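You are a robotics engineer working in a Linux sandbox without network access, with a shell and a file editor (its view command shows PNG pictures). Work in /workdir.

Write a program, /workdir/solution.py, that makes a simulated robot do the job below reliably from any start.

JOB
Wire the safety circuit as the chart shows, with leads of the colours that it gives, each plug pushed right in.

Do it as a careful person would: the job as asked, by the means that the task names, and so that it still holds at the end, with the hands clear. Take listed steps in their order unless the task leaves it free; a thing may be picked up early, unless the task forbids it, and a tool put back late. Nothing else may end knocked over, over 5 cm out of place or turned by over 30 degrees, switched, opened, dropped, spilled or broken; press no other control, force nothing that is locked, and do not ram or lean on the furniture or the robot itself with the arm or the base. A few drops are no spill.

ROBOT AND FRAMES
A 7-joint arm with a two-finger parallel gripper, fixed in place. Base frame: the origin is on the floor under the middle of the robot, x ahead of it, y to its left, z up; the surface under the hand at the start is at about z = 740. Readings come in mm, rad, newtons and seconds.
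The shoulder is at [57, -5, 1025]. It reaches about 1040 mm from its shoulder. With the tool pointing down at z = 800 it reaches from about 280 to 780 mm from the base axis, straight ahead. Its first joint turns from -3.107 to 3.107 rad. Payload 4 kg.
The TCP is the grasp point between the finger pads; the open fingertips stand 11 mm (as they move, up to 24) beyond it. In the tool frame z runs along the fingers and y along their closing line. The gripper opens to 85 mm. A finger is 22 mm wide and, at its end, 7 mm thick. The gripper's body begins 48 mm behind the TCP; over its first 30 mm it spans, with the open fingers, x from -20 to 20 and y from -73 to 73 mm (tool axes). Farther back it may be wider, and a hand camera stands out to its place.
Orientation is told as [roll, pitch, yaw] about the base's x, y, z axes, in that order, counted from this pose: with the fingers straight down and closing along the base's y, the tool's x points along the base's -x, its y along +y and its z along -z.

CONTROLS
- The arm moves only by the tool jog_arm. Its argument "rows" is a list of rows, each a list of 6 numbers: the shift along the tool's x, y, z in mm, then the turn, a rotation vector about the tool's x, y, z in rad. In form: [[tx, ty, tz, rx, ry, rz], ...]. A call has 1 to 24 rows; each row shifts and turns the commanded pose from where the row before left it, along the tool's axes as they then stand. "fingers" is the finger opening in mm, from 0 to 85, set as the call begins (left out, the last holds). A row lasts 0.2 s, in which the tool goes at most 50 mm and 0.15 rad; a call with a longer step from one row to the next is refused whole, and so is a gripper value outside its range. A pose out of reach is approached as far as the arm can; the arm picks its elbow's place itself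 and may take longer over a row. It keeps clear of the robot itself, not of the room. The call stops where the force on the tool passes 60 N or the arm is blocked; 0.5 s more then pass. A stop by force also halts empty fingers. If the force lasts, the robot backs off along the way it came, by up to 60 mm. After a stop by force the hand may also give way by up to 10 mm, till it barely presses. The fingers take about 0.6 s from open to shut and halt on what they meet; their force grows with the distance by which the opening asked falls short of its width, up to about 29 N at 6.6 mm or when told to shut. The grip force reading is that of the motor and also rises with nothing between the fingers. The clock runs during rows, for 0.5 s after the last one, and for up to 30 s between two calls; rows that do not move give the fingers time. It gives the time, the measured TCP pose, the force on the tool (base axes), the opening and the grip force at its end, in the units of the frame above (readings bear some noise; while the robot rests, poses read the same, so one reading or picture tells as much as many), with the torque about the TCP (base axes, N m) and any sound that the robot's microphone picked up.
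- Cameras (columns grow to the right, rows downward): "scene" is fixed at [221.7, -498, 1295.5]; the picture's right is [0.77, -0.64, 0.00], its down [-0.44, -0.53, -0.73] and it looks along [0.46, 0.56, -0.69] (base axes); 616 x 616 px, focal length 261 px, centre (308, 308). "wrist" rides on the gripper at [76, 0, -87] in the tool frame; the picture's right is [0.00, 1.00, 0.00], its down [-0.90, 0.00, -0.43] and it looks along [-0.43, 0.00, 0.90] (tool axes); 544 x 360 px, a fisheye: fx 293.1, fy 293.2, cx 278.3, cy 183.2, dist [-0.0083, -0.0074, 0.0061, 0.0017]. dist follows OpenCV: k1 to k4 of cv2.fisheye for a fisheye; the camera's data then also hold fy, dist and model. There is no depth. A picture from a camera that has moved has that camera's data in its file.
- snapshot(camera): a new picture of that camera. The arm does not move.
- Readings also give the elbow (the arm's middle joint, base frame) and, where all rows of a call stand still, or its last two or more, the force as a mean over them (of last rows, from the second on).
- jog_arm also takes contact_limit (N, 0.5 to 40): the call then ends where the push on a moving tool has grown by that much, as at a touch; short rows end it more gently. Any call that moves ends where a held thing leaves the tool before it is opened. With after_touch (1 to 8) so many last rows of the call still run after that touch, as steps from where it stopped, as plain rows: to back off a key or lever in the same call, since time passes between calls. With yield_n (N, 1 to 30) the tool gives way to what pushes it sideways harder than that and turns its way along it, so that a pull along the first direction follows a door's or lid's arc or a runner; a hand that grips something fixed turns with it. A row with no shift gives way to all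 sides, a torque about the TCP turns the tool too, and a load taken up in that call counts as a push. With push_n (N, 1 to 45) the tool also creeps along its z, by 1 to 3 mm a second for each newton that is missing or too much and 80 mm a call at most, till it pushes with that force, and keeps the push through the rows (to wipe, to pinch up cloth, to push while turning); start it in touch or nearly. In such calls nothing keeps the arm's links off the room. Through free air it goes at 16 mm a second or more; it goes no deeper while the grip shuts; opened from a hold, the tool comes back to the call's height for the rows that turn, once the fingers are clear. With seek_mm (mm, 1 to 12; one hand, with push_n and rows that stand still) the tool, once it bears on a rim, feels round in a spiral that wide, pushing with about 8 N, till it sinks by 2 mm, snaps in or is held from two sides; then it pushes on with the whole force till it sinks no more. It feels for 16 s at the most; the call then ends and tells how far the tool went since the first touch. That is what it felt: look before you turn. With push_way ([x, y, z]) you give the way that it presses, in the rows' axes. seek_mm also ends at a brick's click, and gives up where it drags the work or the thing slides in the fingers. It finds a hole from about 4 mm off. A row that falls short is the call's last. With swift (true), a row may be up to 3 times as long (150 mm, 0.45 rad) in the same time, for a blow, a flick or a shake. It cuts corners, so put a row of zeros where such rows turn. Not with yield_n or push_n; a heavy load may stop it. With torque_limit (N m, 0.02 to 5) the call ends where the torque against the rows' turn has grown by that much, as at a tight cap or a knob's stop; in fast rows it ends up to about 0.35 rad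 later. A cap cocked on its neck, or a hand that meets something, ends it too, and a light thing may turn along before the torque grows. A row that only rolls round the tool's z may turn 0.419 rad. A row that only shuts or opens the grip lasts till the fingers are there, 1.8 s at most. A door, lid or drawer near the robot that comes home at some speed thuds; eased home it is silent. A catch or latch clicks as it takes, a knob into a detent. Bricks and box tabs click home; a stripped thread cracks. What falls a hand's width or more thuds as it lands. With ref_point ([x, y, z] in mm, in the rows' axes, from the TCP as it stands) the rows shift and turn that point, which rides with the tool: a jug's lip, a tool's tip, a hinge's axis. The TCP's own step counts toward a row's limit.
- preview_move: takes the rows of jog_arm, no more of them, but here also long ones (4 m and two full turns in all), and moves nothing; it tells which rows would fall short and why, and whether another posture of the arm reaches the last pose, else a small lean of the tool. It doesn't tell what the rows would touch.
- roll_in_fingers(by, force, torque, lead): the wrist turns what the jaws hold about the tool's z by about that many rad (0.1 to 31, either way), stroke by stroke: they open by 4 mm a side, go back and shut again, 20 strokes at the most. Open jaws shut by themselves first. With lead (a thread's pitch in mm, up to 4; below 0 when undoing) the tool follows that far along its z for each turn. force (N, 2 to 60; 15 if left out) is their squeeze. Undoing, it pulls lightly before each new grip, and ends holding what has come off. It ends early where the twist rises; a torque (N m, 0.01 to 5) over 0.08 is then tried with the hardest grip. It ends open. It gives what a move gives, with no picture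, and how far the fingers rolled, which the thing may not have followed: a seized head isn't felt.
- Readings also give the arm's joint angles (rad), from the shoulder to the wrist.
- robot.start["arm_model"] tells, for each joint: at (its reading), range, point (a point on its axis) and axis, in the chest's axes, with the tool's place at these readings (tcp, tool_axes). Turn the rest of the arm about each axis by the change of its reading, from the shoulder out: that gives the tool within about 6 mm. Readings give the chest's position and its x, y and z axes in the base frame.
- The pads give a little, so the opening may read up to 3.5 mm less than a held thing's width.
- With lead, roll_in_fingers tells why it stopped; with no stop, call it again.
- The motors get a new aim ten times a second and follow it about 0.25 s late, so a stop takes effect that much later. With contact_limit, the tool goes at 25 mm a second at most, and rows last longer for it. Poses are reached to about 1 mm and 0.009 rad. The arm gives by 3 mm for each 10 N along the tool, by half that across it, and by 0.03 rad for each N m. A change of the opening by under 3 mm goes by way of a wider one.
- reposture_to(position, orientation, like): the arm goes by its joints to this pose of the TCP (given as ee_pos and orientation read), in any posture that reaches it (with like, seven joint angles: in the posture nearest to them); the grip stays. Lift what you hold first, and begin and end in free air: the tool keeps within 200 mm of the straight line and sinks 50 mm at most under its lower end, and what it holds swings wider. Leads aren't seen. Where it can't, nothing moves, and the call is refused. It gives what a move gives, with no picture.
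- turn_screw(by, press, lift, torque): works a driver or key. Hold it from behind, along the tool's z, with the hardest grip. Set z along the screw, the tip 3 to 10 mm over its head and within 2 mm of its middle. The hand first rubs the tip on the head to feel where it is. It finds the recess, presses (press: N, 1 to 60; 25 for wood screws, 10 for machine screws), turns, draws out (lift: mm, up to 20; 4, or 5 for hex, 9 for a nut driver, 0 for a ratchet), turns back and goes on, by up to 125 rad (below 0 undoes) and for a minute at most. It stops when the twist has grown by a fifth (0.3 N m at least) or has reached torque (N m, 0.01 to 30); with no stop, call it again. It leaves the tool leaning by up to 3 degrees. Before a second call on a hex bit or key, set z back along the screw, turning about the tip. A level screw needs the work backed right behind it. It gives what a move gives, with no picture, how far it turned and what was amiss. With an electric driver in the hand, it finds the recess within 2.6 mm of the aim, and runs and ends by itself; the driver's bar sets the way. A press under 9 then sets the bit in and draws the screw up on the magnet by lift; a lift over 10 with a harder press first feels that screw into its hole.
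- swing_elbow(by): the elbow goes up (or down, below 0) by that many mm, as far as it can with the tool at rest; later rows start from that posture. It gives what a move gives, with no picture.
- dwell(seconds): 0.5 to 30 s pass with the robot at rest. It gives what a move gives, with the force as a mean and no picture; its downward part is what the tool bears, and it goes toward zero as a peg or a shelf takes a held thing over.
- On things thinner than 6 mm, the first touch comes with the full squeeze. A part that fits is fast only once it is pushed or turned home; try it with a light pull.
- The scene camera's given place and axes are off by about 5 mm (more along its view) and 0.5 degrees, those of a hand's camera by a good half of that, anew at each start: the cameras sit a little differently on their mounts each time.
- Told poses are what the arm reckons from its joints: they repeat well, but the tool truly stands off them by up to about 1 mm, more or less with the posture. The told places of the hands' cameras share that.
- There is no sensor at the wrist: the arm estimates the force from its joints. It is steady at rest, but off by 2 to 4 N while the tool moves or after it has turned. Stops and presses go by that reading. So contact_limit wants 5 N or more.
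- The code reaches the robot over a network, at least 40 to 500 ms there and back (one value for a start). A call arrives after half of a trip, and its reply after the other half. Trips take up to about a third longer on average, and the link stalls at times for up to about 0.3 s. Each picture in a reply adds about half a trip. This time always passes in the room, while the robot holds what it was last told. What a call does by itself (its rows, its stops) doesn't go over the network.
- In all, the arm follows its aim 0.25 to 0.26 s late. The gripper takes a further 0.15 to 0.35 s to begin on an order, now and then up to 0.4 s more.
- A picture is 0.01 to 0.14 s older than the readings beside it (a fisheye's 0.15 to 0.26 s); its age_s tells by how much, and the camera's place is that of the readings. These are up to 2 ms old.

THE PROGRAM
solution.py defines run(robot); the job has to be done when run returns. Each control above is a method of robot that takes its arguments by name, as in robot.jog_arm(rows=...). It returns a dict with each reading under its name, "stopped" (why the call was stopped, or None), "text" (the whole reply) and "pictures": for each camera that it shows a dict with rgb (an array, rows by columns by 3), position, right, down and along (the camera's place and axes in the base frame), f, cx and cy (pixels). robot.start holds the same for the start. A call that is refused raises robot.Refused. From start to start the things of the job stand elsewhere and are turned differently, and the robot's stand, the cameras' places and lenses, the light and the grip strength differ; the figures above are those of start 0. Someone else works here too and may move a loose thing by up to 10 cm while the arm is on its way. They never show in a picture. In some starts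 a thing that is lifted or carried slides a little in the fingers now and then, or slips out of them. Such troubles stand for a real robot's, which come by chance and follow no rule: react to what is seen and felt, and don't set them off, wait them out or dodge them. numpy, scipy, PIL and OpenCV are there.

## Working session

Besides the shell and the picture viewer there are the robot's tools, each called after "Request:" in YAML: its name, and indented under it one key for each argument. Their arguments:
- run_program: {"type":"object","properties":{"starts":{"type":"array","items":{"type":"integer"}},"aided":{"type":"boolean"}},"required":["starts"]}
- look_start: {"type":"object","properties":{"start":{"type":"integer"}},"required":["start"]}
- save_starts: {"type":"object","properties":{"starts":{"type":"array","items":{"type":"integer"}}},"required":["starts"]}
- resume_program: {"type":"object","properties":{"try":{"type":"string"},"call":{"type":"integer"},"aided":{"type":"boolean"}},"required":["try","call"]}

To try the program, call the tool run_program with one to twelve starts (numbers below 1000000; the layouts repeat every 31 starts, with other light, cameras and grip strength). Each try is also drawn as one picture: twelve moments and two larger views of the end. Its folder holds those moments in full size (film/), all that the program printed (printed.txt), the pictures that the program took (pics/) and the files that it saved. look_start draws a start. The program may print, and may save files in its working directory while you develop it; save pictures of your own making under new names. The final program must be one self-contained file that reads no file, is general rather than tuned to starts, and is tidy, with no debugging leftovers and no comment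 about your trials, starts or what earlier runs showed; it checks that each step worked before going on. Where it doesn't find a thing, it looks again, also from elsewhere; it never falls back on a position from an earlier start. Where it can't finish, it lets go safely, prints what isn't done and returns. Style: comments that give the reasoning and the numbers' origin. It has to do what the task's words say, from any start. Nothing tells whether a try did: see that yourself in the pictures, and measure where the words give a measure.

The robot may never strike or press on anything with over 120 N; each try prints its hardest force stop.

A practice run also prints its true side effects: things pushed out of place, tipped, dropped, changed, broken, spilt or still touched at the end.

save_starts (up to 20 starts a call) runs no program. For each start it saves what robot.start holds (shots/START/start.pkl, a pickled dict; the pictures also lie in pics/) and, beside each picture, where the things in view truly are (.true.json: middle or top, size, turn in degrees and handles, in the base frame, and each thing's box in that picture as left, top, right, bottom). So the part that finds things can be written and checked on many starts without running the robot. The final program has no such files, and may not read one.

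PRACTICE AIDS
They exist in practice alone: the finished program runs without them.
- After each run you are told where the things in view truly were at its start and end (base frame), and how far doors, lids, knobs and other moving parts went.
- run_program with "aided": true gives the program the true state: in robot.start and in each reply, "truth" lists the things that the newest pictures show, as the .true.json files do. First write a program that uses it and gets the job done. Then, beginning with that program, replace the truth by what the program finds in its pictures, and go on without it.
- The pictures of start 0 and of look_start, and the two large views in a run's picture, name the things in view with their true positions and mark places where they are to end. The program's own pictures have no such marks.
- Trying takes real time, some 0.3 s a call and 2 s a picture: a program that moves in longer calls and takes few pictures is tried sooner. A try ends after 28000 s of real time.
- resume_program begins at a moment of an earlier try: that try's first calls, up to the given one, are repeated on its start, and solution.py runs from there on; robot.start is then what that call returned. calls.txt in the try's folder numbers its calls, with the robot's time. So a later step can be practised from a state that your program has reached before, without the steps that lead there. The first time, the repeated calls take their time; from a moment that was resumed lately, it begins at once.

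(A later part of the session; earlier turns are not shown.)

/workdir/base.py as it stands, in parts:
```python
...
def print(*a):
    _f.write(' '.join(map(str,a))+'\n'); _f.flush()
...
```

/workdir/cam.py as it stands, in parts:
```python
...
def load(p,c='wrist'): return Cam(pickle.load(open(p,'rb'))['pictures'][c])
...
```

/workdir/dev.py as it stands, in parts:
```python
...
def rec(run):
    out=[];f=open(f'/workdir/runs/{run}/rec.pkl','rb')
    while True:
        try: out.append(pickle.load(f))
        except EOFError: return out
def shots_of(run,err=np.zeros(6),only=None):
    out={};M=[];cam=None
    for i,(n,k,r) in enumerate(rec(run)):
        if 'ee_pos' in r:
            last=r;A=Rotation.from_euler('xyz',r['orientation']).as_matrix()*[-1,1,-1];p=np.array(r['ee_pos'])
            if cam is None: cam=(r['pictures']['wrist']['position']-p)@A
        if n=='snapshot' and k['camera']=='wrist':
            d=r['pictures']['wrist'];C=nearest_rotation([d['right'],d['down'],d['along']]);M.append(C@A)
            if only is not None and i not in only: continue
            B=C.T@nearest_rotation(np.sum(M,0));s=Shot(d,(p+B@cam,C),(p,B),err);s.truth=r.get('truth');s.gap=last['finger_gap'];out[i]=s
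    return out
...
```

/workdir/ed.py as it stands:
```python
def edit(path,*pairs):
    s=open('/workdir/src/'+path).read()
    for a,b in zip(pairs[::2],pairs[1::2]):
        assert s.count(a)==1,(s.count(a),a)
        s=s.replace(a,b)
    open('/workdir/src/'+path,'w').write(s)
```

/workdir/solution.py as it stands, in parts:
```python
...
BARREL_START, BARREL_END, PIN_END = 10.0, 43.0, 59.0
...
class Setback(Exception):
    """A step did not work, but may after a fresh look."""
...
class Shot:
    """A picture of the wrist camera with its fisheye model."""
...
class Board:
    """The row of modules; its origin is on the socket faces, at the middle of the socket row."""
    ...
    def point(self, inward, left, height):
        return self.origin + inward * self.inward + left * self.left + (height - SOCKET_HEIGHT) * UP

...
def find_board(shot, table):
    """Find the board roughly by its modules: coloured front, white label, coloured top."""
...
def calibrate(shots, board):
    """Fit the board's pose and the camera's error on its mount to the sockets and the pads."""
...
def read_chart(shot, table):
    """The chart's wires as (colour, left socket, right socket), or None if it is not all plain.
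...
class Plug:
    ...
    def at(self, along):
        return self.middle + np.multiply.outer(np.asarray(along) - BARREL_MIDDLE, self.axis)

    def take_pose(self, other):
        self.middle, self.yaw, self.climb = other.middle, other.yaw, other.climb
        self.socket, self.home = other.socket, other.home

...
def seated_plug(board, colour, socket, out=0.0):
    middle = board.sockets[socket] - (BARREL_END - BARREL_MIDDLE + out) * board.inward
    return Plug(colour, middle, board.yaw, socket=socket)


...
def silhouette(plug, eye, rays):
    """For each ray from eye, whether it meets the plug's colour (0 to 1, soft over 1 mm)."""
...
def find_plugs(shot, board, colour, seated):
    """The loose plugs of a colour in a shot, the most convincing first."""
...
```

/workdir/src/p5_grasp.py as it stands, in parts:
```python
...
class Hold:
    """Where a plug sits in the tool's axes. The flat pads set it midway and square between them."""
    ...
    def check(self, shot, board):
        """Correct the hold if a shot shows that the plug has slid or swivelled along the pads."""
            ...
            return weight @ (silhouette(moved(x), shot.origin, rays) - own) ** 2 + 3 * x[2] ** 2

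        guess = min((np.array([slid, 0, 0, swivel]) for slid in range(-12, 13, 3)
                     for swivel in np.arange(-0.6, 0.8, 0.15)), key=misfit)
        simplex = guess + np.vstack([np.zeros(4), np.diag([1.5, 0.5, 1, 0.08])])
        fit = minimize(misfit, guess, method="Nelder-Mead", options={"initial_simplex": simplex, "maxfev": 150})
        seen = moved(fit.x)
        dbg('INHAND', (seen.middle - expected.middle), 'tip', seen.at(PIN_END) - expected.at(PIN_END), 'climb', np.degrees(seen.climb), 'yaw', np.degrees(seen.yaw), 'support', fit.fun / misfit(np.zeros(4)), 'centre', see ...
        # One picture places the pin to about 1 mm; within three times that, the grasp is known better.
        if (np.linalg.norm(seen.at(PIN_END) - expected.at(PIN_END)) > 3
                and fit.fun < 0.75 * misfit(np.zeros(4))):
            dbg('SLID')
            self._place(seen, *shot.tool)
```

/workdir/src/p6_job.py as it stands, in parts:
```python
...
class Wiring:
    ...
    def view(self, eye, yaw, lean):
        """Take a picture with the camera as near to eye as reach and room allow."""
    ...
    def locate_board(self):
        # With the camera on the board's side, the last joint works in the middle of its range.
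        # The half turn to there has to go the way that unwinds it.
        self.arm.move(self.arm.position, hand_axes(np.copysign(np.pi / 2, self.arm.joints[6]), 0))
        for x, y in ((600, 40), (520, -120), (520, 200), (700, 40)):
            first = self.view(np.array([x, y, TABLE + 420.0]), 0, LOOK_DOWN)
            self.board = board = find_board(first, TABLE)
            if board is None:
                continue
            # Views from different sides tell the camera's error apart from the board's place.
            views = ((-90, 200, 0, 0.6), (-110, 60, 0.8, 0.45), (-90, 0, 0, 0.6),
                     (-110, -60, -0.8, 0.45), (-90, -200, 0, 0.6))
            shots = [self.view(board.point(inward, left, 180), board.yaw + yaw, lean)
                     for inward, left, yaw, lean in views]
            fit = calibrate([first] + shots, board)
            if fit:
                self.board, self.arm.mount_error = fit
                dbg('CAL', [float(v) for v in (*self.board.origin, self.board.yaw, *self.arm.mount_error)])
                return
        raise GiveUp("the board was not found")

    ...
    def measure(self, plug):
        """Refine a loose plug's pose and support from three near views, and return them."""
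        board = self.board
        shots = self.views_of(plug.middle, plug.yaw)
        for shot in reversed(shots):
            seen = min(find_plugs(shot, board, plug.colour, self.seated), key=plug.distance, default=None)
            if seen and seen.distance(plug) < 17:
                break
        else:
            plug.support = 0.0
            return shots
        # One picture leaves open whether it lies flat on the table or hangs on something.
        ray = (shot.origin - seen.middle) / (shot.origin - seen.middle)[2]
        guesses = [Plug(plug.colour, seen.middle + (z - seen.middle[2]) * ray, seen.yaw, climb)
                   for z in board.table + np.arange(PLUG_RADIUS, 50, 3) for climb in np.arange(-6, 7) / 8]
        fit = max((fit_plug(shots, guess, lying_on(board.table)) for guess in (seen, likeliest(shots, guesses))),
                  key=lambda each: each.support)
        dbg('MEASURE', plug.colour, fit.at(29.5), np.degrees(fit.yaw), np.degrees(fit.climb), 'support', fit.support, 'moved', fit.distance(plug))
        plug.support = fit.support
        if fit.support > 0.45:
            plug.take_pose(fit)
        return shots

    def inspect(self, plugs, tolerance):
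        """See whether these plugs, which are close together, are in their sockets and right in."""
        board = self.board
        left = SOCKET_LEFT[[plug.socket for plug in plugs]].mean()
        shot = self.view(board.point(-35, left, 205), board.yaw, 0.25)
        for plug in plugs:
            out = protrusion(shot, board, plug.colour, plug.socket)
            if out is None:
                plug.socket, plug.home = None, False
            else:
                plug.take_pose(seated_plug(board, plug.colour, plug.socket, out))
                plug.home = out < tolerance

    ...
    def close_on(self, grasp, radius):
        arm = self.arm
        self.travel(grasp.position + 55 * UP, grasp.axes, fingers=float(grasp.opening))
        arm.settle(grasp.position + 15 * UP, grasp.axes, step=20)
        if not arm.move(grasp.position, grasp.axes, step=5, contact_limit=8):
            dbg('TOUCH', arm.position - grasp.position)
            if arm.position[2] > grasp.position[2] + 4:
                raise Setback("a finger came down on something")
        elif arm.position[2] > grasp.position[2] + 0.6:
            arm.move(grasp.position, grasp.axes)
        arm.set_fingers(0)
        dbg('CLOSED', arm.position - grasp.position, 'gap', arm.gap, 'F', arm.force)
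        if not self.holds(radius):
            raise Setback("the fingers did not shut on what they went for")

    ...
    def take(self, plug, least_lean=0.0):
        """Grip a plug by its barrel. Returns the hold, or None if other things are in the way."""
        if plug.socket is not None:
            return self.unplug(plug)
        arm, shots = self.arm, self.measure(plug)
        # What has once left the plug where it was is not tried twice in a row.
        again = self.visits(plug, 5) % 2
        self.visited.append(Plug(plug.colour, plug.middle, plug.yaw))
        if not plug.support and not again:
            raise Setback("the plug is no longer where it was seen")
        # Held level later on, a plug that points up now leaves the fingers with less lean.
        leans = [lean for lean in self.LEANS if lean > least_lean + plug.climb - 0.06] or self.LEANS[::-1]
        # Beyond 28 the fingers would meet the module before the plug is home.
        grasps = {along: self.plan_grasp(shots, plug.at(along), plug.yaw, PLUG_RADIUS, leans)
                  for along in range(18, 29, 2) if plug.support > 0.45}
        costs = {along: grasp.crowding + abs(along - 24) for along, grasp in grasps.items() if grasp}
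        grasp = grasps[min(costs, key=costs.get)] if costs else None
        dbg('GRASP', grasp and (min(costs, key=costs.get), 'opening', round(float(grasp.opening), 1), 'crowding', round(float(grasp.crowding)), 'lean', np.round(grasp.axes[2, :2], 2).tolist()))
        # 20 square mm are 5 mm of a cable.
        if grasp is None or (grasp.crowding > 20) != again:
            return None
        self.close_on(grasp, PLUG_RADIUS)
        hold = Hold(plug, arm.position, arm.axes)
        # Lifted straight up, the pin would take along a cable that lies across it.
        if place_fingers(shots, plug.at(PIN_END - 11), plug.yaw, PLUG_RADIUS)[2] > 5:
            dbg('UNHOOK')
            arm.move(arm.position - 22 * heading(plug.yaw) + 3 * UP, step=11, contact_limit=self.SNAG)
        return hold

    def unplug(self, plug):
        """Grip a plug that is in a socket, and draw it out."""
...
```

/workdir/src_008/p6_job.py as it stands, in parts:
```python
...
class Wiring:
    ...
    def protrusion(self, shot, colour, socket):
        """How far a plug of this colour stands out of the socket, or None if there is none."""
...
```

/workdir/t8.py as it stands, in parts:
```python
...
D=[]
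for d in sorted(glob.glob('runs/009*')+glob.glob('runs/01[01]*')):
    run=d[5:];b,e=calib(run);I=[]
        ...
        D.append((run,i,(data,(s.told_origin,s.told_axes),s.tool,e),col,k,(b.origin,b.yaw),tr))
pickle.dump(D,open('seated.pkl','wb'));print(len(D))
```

```bash
cd /workdir; cp -r src src_012; python st.py 012 | cut -c1-200; for d in runs/012*; do grep -v '  \. ' $d/log.txt | grep -A3 -E "INJECT.* 1[12]\.[0-9]+$" | grep -E "INJECT|INHAND|PROBE|SETBACK" | cut -c1-130 | sed "s|^|${d:14} |"; done; echo; grep -B1 -A2 SLID runs/012*/log.txt | grep INHAND | cut -c10-170
```

```text
012_start1 moves 42 aside 3 pull 9 probe 17 push 17 snap 17 untw 0 touch 0 minsup 0.87 inhand max 3.8 minsup 0.23 out -0.7..1.4 crowd [6, 7, 74, 17, 6, 35, 57, 67, 54, 40, 40, 13, 4, 22, 2, 63] F 19 2
012_start2 moves 21 aside 1 pull 0 probe 16 push 16 snap 16 untw 0 touch 0 minsup 1.00 inhand max 3.2 minsup 0.66 out -0.8..0.4 crowd [6] F 17 972 s real 1373.94
012_start3 moves 26 aside 1 pull 2 probe 16 push 16 snap 16 untw 1 touch 0 minsup 1.00 inhand max 1.1 minsup 0.73 out -0.5..1.4 crowd [22, 32, 1, 32, 1] F 21 1046 s real 1546.23
012_start6 moves 39 aside 6 pull 6 probe 17 push 17 snap 17 untw 0 touch 1 minsup 0.70 inhand max 7.4 minsup 0.11 out -1.3..1.0 crowd [2, 1, 1, 44, 28, 6, 27, 10] F 19 1609 s real 2297.67
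012_start9 moves 44 aside 4 pull 10 probe 15 push 15 snap 15 untw 1 touch 0 minsup 0.78 inhand max 3.7 minsup 0.52 out -0.8..1.1 crowd [23, 13, 22, 29, 54, 35, 21, 4, 21, 22, 3, 18, 114, 3] F 17 1959 
012_start11 moves 21 aside 0 pull 2 probe 16 push 16 snap 16 untw 0 touch 0 minsup 1.00 inhand max 1.2 minsup 0.46 out -0.6..1.2 crowd [47, 17, 36, 1] F 19 904 s real 1332.32
012_start13 moves 47 aside 3 pull 13 probe 17 push 17 snap 17 untw 0 touch 0 minsup 0.76 inhand max 1.8 minsup 0.76 out -0.8..1.1 crowd [168, 55, 48, 2, 6, 6, 10, 20, 29, 28, 2] F 20 2001 s real 2607.
012_start14 moves 23 aside 1 pull 2 probe 16 push 16 snap 16 untw 0 touch 0 minsup 0.94 inhand max 1.1 minsup 0.75 out -1.0..1.0 crowd [2, 16, 23, 32, 2] F 19 1018 s real 1467.24
6 [271 480] INJECT 12.95 16 16 [594.6, 355.1, 793.4] 12.0
6 [273 481] INHAND [-2.98, -0.2, -0.46] tip [-3.65, -0.2, 6.03] climb 11.65 yaw -0.22 support 0.51 centre [596.69, 354.84, 774.32]
9 [347 634] INJECT 12.44 18 18 [593.1, 389.0, 793.3] 12.0
9 [349 635] INHAND [0.68, -0.43, -0.44] tip [0.44, -0.43, 3.63] climb 6.9 yaw -0.01 support 0.52 centre [600.69, 388.6, 774.12]
9 [351 640] PROBE 0 0 tip [5.94, -0.53, 0.92] F [-2.3, -0.6, 0.2]

start1/log.txt-[819 1665] INHAND [-3.69, -0.01, -0.07] tip [-3.7, -0.01, -0.98] climb -1.49 yaw 0.1 support 0.23 centre [597.03, 217.04, 773.53]
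start2/log.txt-[362 682] INHAND [0.58, -0.07, -0.41] tip [0.39, -0.07, 3.16] climb 6.23 yaw -0.22 support 0.66 centre [550.39, 388.9, 774.18]
start6/log.txt-[273 481] INHAND [-2.98, -0.2, -0.46] tip [-3.65, -0.2, 6.03] climb 11.65 yaw -0.22 support 0.51 centre [596.69, 354.84, 774.32]
start6/log.txt-[758 1342] INHAND [-7.42, -0.06, -0.39] tip [-7.42, -0.06, 0.12] climb 1.04 yaw 0.08 support 0.11 centre [592.13, -67.26, 773.13]
start9/log.txt-[349 635] INHAND [0.68, -0.43, -0.44] tip [0.44, -0.43, 3.63] climb 6.9 yaw -0.01 support 0.52 centre [600.69, 388.6, 774.12]
```

View /workdir/runs/012_start13/film.png

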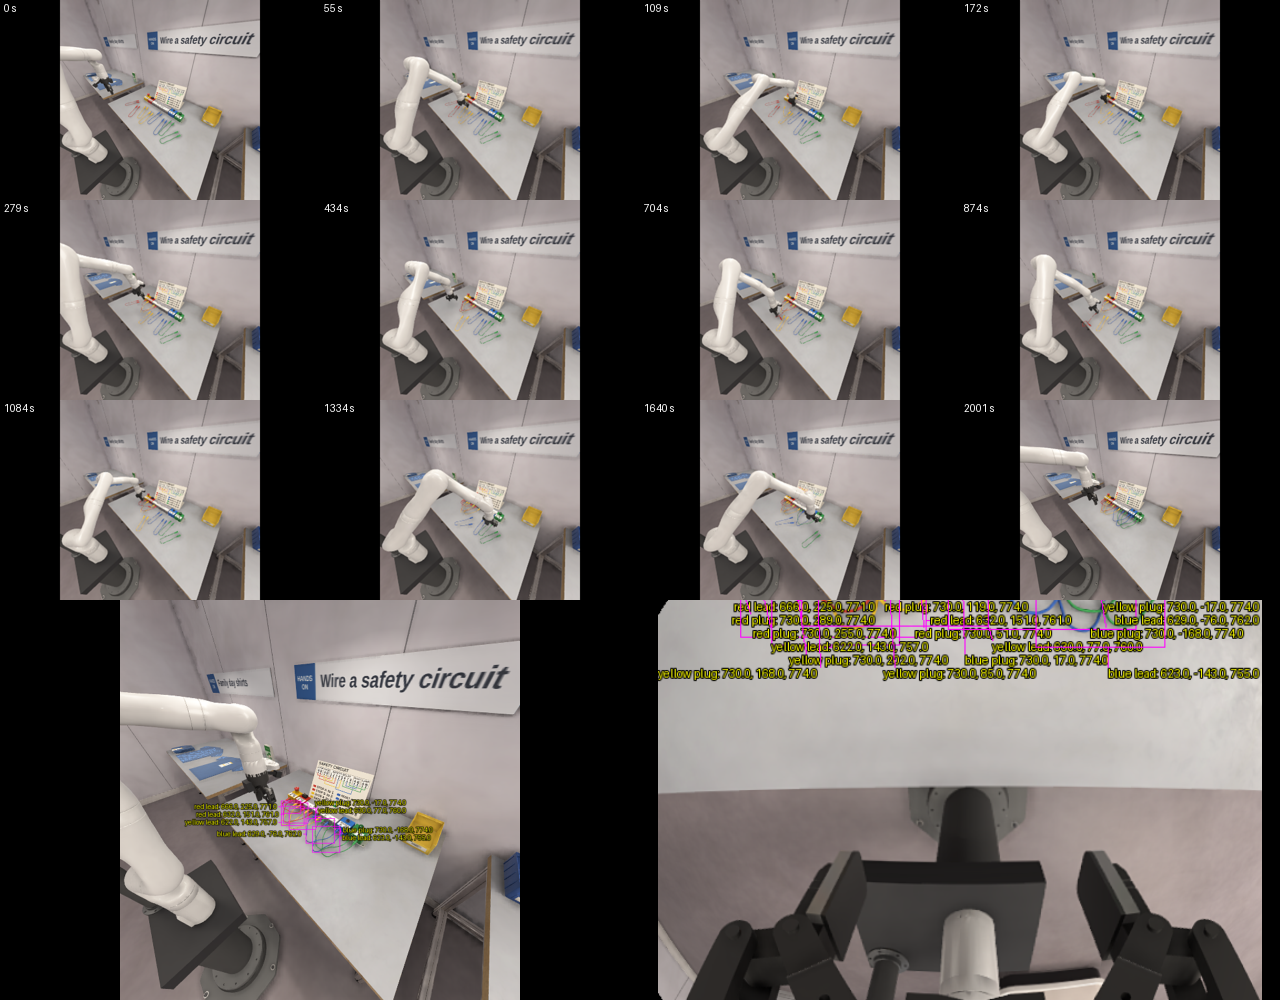

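```bash
cd /workdir && python - <<'EOF'
from dev import *
for d in sorted(glob.glob('runs/009*')+glob.glob('runs/01[12]*')):
    R=rec(d[5:]);prev=None;ev=[];names={};gap=85
    for i,(n,k,r) in enumerate(R):
        T=r.get('truth')
        if T is None: continue
        for t in T:
            if 'plug' not in t['name'] and 'lead' not in t['name']: names.setdefault(t['name'],set()).add(tuple(t.get('centre',t.get('top',()))))
        g=r.get('finger_gap',gap)
        if prev and n!='snapshot' and len(T)==len(prev) and g>20 and gap>20 and r['ee_pos'][2]>779:
            for a,b in zip(prev,T):
                if a['name']==b['name'] and 'centre' in a and np.linalg.norm(np.subtract(a['centre'],b['centre']))>20: ev.append((i,a['name'],np.subtract(b['centre'],a['centre']).tolist()))
        prev=T;gap=g
    print(d[5:],ev[:4],{k:len(v) for k,v in names.items() if len(v)>1})
EOF
ls runs/012_start13/pics | wc -l; ls runs/012_start13/pics | tail -4; ls runs/012_start13 runs/012_start13/film; du -sh runs; df -h . | tail -1
```

```text
009_start0 [] {}
009_start1 [] {}
009_start10 [] {}
009_start2 [(375, 'blue lead', [-27.0, -13.0, -6.0]), (381, 'blue lead', [9.0, 6.0, -18.0])] {}
009_start3 [] {}
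009_start4 [] {}
009_start5 [] {}
009_start9 [] {}
011_start0 [] {}
011_start1 [] {}
011_start2 [] {}
011_start3 [(285, 'red lead', [2.0, 31.0, -43.0]), (313, 'red lead', [15.0, 48.0, -45.0]), (313, 'red plug', [92.0, 110.0, -19.0])] {}
011_start4 [] {}
011_start5 [] {}
011_start6 [] {}
011_start7 [] {}
011_start8 [] {}
011_start9 [(503, 'yellow lead', [-3.0, 7.0, -33.0]), (503, 'yellow lead', [46.0, 0.0, -31.0]), (530, 'yellow lead', [-5.0, 13.0, -36.0]), (530, 'yellow lead', [-13.0, 8.0, -16.0])] {}
012_start1 [(479, 'blue plug', [8.0, 22.0, 2.0])] {}
012_start11 [] {}
012_start13 [] {}
012_start14 [(85, 'blue plug', [12.0, -17.0, 0.0])] {}
012_start2 [] {}
012_start3 [] {}
012_start6 [] {}
012_start9 [(584, 'yellow lead', [-1.0, -2.0, 34.0]), (584, 'yellow plug', [1.0, 0.0, 74.0]), (585, 'yellow lead', [9.0, 21.0, -36.0]), (585, 'yellow plug', [2.0, 11.0, -74.0])] {}
598
997_wrist.json
997_wrist.png
999_wrist.json
999_wrist.png
runs/012_start13:
calls.txt
film
film.png
log.txt
pics
printed.txt
rec.pkl
solution.py

runs/012_start13/film:
00_0s.png
01_55s.png
02_109s.png
03_172s.png
04_279s.png
05_434s.png
06_704s.png
07_874s.png
08_1084s.png
09_1334s.png
10_1640s.png
11_2001s.png
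5.3G	runs
/dev/vda        252G  7.0G   75G   9% /
```

```bash
cd /workdir && python - <<'EOF'
from ed import edit
edit('p5_grasp.py','''        # One picture places the pin''','''        inside = weight * silhouette(seen, shot.origin, rays)
        if inside @ own < 0.4 * inside.sum():
            raise Setback("the fingers hold something other than the plug")
        # One picture places the pin''')
edit('p6_job.py','''        shot = self.view(board.point(-35, left, 205), board.yaw, 0.25)
        for plug in plugs:
            out = protrusion(shot, board, plug.colour, plug.socket)
            if out is None:
''','''        outs = dict.fromkeys(plugs)
        for shift in (0, 50, -50):
            shot = self.view(board.point(-35, left + shift, 205), board.yaw, 0.25)
            outs = {plug: protrusion(shot, board, plug.colour, plug.socket) if out is None else out
                    for plug, out in outs.items()}
            if None not in outs.values():
                break
        for plug, out in outs.items():
            if out is None:
''','''        if plug.socket is not None:
            return self.unplug(plug)
        arm, shots = self.arm, self.measure(plug)
''','''        arm = self.arm
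        shots = self.measure(plug) if plug.socket is None else []
        if plug.socket is not None:
            return self.unplug(plug)
''','''            plug.take_pose(fit)
        return shots
''','''            plug.take_pose(fit)
            # From above, a plug that hangs in a socket looks like one on the table.
            misses = np.linalg.norm(board.sockets + 10 * board.inward - plug.at(PIN_END), axis=1)
            if misses.min() < 8:
                plug.socket = int(misses.argmin())
        return shots
''')
EOF
./mk.sh final; python -m pyflakes solution.py 2>&1 | head; awk 'length>100' solution.py | wc -l; awk 'length>110 {print FILENAME": "length": "$0}' solution.py; python - <<'EOF'
from dev import *
D=pickle.load(open('seated.pkl','rb'));run,i,a,col,k,b,tr=D[0];board=Board(*b)
for v in (0,128,255):
    d=dict(a[0]);d['rgb']=np.full_like(d['rgb'],v);s=Shot(d,*a[1:])
    print(find_plugs(s,board,'red',[seated_plug(board,'red',0)]),find_board(s,740),read_chart(s,740),protrusion(s,board,'red',0))
    try: Hold(seated_plug(board,'red',0,30),*s.tool).check(s,board)
    except Setback as e: print(e)
    try: print(calibrate([s]*6,board))
    except Exception as e: print('calibrate',repr(e))
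EOF
```

```text
1598 solution.py
python3.13: No module named pyflakes
48
solution.py: 112:         fit = minimize(misfit, guess, method="Nelder-Mead", options={"initial_simplex": simplex, "maxfev": 150})
solution.py: 113:         fit = max((fit_plug(shots, guess, lying_on(board.table)) for guess in (seen, likeliest(shots, guesses))),
solution.py: 111:             self.close_on(Grasp(over_floor(plug.at(22), axes, 22, self.board.table), axes, 22, 0), PLUG_RADIUS)
solution.py: 112:         spots = np.array([board.point(self.OPEN_TABLE - back, np.clip(near, -380, 380) + shift, PLUG_RADIUS + 1)
solution.py: 114:             if (plug.twin.socket is None or not taut) and arm.spare_reach(grasp.position + shift, grasp.axes) > 0:
solution.py: 114:         plans = {wire: moves for colour in colours for wire, moves in self.leads[colour].plan(self.board).items()}
solution.py: 112:             return [plug for other in plans if other != wire for plug in loose[other] if self.under(wire, plug)]
   found red []
SEATED red 0 [0.0, 0.0, 0.0] [(0.0, 0.0), (0.0, 0.0), (0.0, 0.0)]
[] None None None
INHAND [-12.0, 0.02, -0.0] tip [-17.68, 0.03, -18.35] climb -34.38 yaw -0.1 support nan centre [587.32, 273.07, 772.93]
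None
   found red []
SEATED red 0 [0.0, 0.0, 0.0] [(0.0, 0.0), (0.0, 0.0), (0.0, 0.0)]
[] None None None
INHAND [-18.13, 0.51, -0.57] tip [-43.98, 0.56, 31.24] climb 78.19 yaw -0.1 support 0.22 centre [579.33, 273.57, 777.0]
the fingers hold something other than the plug
None
   found red []
SEATED red 0 [0.0, 0.0, 0.0] [(0.0, 0.0), (0.0, 0.0), (0.0, 0.0)]
[] None None None
INHAND [-18.13, 0.51, -0.57] tip [-43.98, 0.56, 31.24] climb 78.19 yaw -0.1 support 0.22 centre [579.33, 273.57, 777.0]
the fingers hold something other than the plug
None/workdir/src/p5_grasp.py:148: RuntimeWarning: invalid value encountered in scalar divide
  dbg('INHAND', (seen.middle - expected.middle), 'tip', seen.at(PIN_END) - expected.at(PIN_END), 'climb', np.degrees(seen.climb), 'yaw', np.degrees(seen.yaw), 'support', fit.fun / misfit(np.zeros(4)), 'centre', seen.at(29.5))
/workdir/src/p3_board.py:72: RuntimeWarning: invalid value encountered in divide
  lightest = np.max([each.value / np.median(each.value) for each in shots], axis=0).clip(0, 1)
```

```bash
cd /workdir && grep -v '^\s*dbg(' src/p*.py | awk '{l=$0; sub(/^[^:]*:/,"",l); if (length(l)>100) print substr($0,5,2)"|"l}'; python - <<'EOF'
import ast,re,collections
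s=open('solution.py').read();t=ast.parse(s)
w=collections.Counter(re.findall(r'\w+',s))
names={n.name for n in ast.walk(t) if isinstance(n,(ast.FunctionDef,ast.ClassDef))}|{n.id for n in ast.walk(t) if isinstance(n,ast.Name)}|{n.attr for n in ast.walk(t) if isinstance(n,ast.Attribute) and isinstance(n.ctx,ast.Store)}
import builtins
print('once:',[n for n in names if w[n]==1 and not hasattr(builtins,n)])
for f in ast.walk(t):
    if isinstance(f,ast.FunctionDef):
        st={n.id for n in ast.walk(f) if isinstance(n,ast.Name) and isinstance(n.ctx,ast.Store)}|{a.arg for a in f.args.args};ld={n.id for n in ast.walk(f) if isinstance(n,ast.Name) and isinstance(n.ctx,ast.Load)}
        if st-ld-{'_','self'}: print(f.name,st-ld-{'_','self'})
EOF
```

```text
p3|                patch = np.float32((np.abs(left - own_left) < 40) & (inward >= near) & (inward <= far))
p4|            shoulder = plug.at(BARREL_START) + t * way - np.sqrt(PLUG_RADIUS ** 2 - t * t) * rear_bulge
p4|    """The edges within reach (mm) of a plug's outline: pixels, normals and how distinct they are."""
p4|    best = (strength * (1 - 0.5 * (offsets / reach) ** 2) * (np.abs(offsets) <= reach)).argmax(axis=1)
p4|    return guesses[sum(plug_likeness(shot, guesses[0].colour, middles, axes) for shot in shots).argmax()]
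p4|    shifts = grid(0, aside, np.arange(-8, 8.1, 0.5), UP, np.arange(CABLE_RADIUS, plug.at(0)[2] - table + 8))
p4|    score = sum(sample(cv2.GaussianBlur(shot.cover[plug.colour], (0, 0), 2), shot.project(spine + shifts))
p4|                   + min(self.doubts[frozenset(frozenset(order[i] for i in pair) for pair in pairing)], 30)
p4|                            + sum(effort(*lead, wire) for lead, wire in zip(leads, self.wires)), leads))
p4|            travel = sum((board.sockets[socket] - plug.middle) @ board.left for plug, socket in moves)
p5|        + ring((62,), (0, 25), -90) + ring((85,), (0, 25), -80) + ring((98,), (0, 25), -100))  # camera
p5|    """For a level grid of points: which have a lead at them, and which have one hanging over them."""
p5|    lined_up = np.all([coloured(shot.origin + (high - shot.origin) * (points[0, 0, 2] - shot.origin[2])
p5|                                / (high[..., 2:] - shot.origin[2]), widen=7) for shot in shots], axis=0)
p5|        weight = np.clip(sample(shot.value, pixels) / 25 - 1, 0, 1) * ~behind_board(shot, board, points)
p5|        fit = minimize(misfit, guess, method="Nelder-Mead", options={"initial_simplex": simplex, "maxfev": 150})
p5|        # One picture places the pin to about 1 mm; within three times that, the grasp is known better.
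p6|    STAND_OFF = 14.0        # of a held pin from the board; nearer, a module hides it from the camera
p6|            room = [clearance(self.board, self.seated, arm.position + share * (position - arm.position),
p6|                poses[:0] = [(np.maximum(arm.position, high), arm.axes), (np.maximum(position, high), axes)]
p6|            wires = read_chart(self.view(board.point(inward, left, 400), board.yaw, 0.82), board.table)
p6|                self.leads[colour] = Leads(colour, own, find_plugs(shot, board, colour, [])[:2 * len(own)])
p6|            eye = board.point(*np.add(shift, [inward.max() - 95, (left.min() + left.max()) / 2, 350]))
p6|                if shot.shows_plainly(rear) and sample(shot.coloured, shot.project(rear)).mean() < 0.4:
p6|            seen = min(find_plugs(shot, board, plug.colour, self.seated), key=plug.distance, default=None)
p6|                   for z in board.table + np.arange(PLUG_RADIUS, 50, 3) for climb in np.arange(-6, 7) / 8]
p6|        fit = max((fit_plug(shots, guess, lying_on(board.table)) for guess in (seen, likeliest(shots, guesses))),
p6|        leans = [lean for lean in self.LEANS if lean > least_lean + plug.climb - 0.06] or self.LEANS[::-1]
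p6|        costs = {along: grasp.crowding + abs(along - 24) for along, grasp in grasps.items() if grasp}
p6|            arm.move(arm.position - 22 * heading(plug.yaw) + 3 * UP, step=11, contact_limit=self.SNAG)
p6|            self.close_on(Grasp(over_floor(plug.at(22), axes, 22, self.board.table), axes, 22, 0), PLUG_RADIUS)
p6|        spots = np.array([board.point(self.OPEN_TABLE - back, np.clip(near, -380, 380) + shift, PLUG_RADIUS + 1)
p6|            plain = min(sample(np.maximum(shot.cover[plug.colour], shot.hidden), shot.project(spine)).mean()
p6|                tried = sum(np.linalg.norm((pinched - earlier)[:2]) < 15 for earlier in self.pinched)
p6|            if (plug.twin.socket is None or not taut) and arm.spare_reach(grasp.position + shift, grasp.axes) > 0:
p6|        self.lay_down(arm.position + shift - (pinched[2] - board.table - 5) * UP, spin @ arm.axes, 30)
p6|        plug.take_pose(Plug(plug.colour, pinched + moved + spin @ (plug.middle - pinched), plug.yaw + turn))
p6|        """Get a plug that cannot be gripped onto the open table: by its twin or its cable, in turn."""
p6|        if by_twin and self.board.local(twin.middle)[0] > self.OPEN_TABLE + 55 and (hold := self.take(twin)):
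p6|        """The tool's pose that has the held plug in front of its socket, if it can go on from there."""
p6|        if not arm.follow(poses, step=22, wait=1, contact_limit=self.SNAG) or not self.holds(PLUG_RADIUS):
p6|            raise Setback("the plug snagged on the way" if arm.gap > 1 else "the plug slipped out on the way")
p6|        """Feel the pin into the socket and push it home. Returns whether it was heard to snap in."""
p6|        """Whether a loose plug lies inside the loop that this wire will make, or too near it to grip.
p6|        plans = {wire: moves for colour in colours for wire, moves in self.leads[colour].plan(self.board).items()}
p6|        loose = {wire: [plug for plug, _ in moves if plug.socket is None] for wire, moves in plans.items()}
p6|            return [plug for other in plans if other != wire for plug in loose[other] if self.under(wire, plug)]
p6|        return (covered(wire)[0], None) if covered(wire) and len(plans[wire]) == 2 else plans[wire][0]
once: []
```

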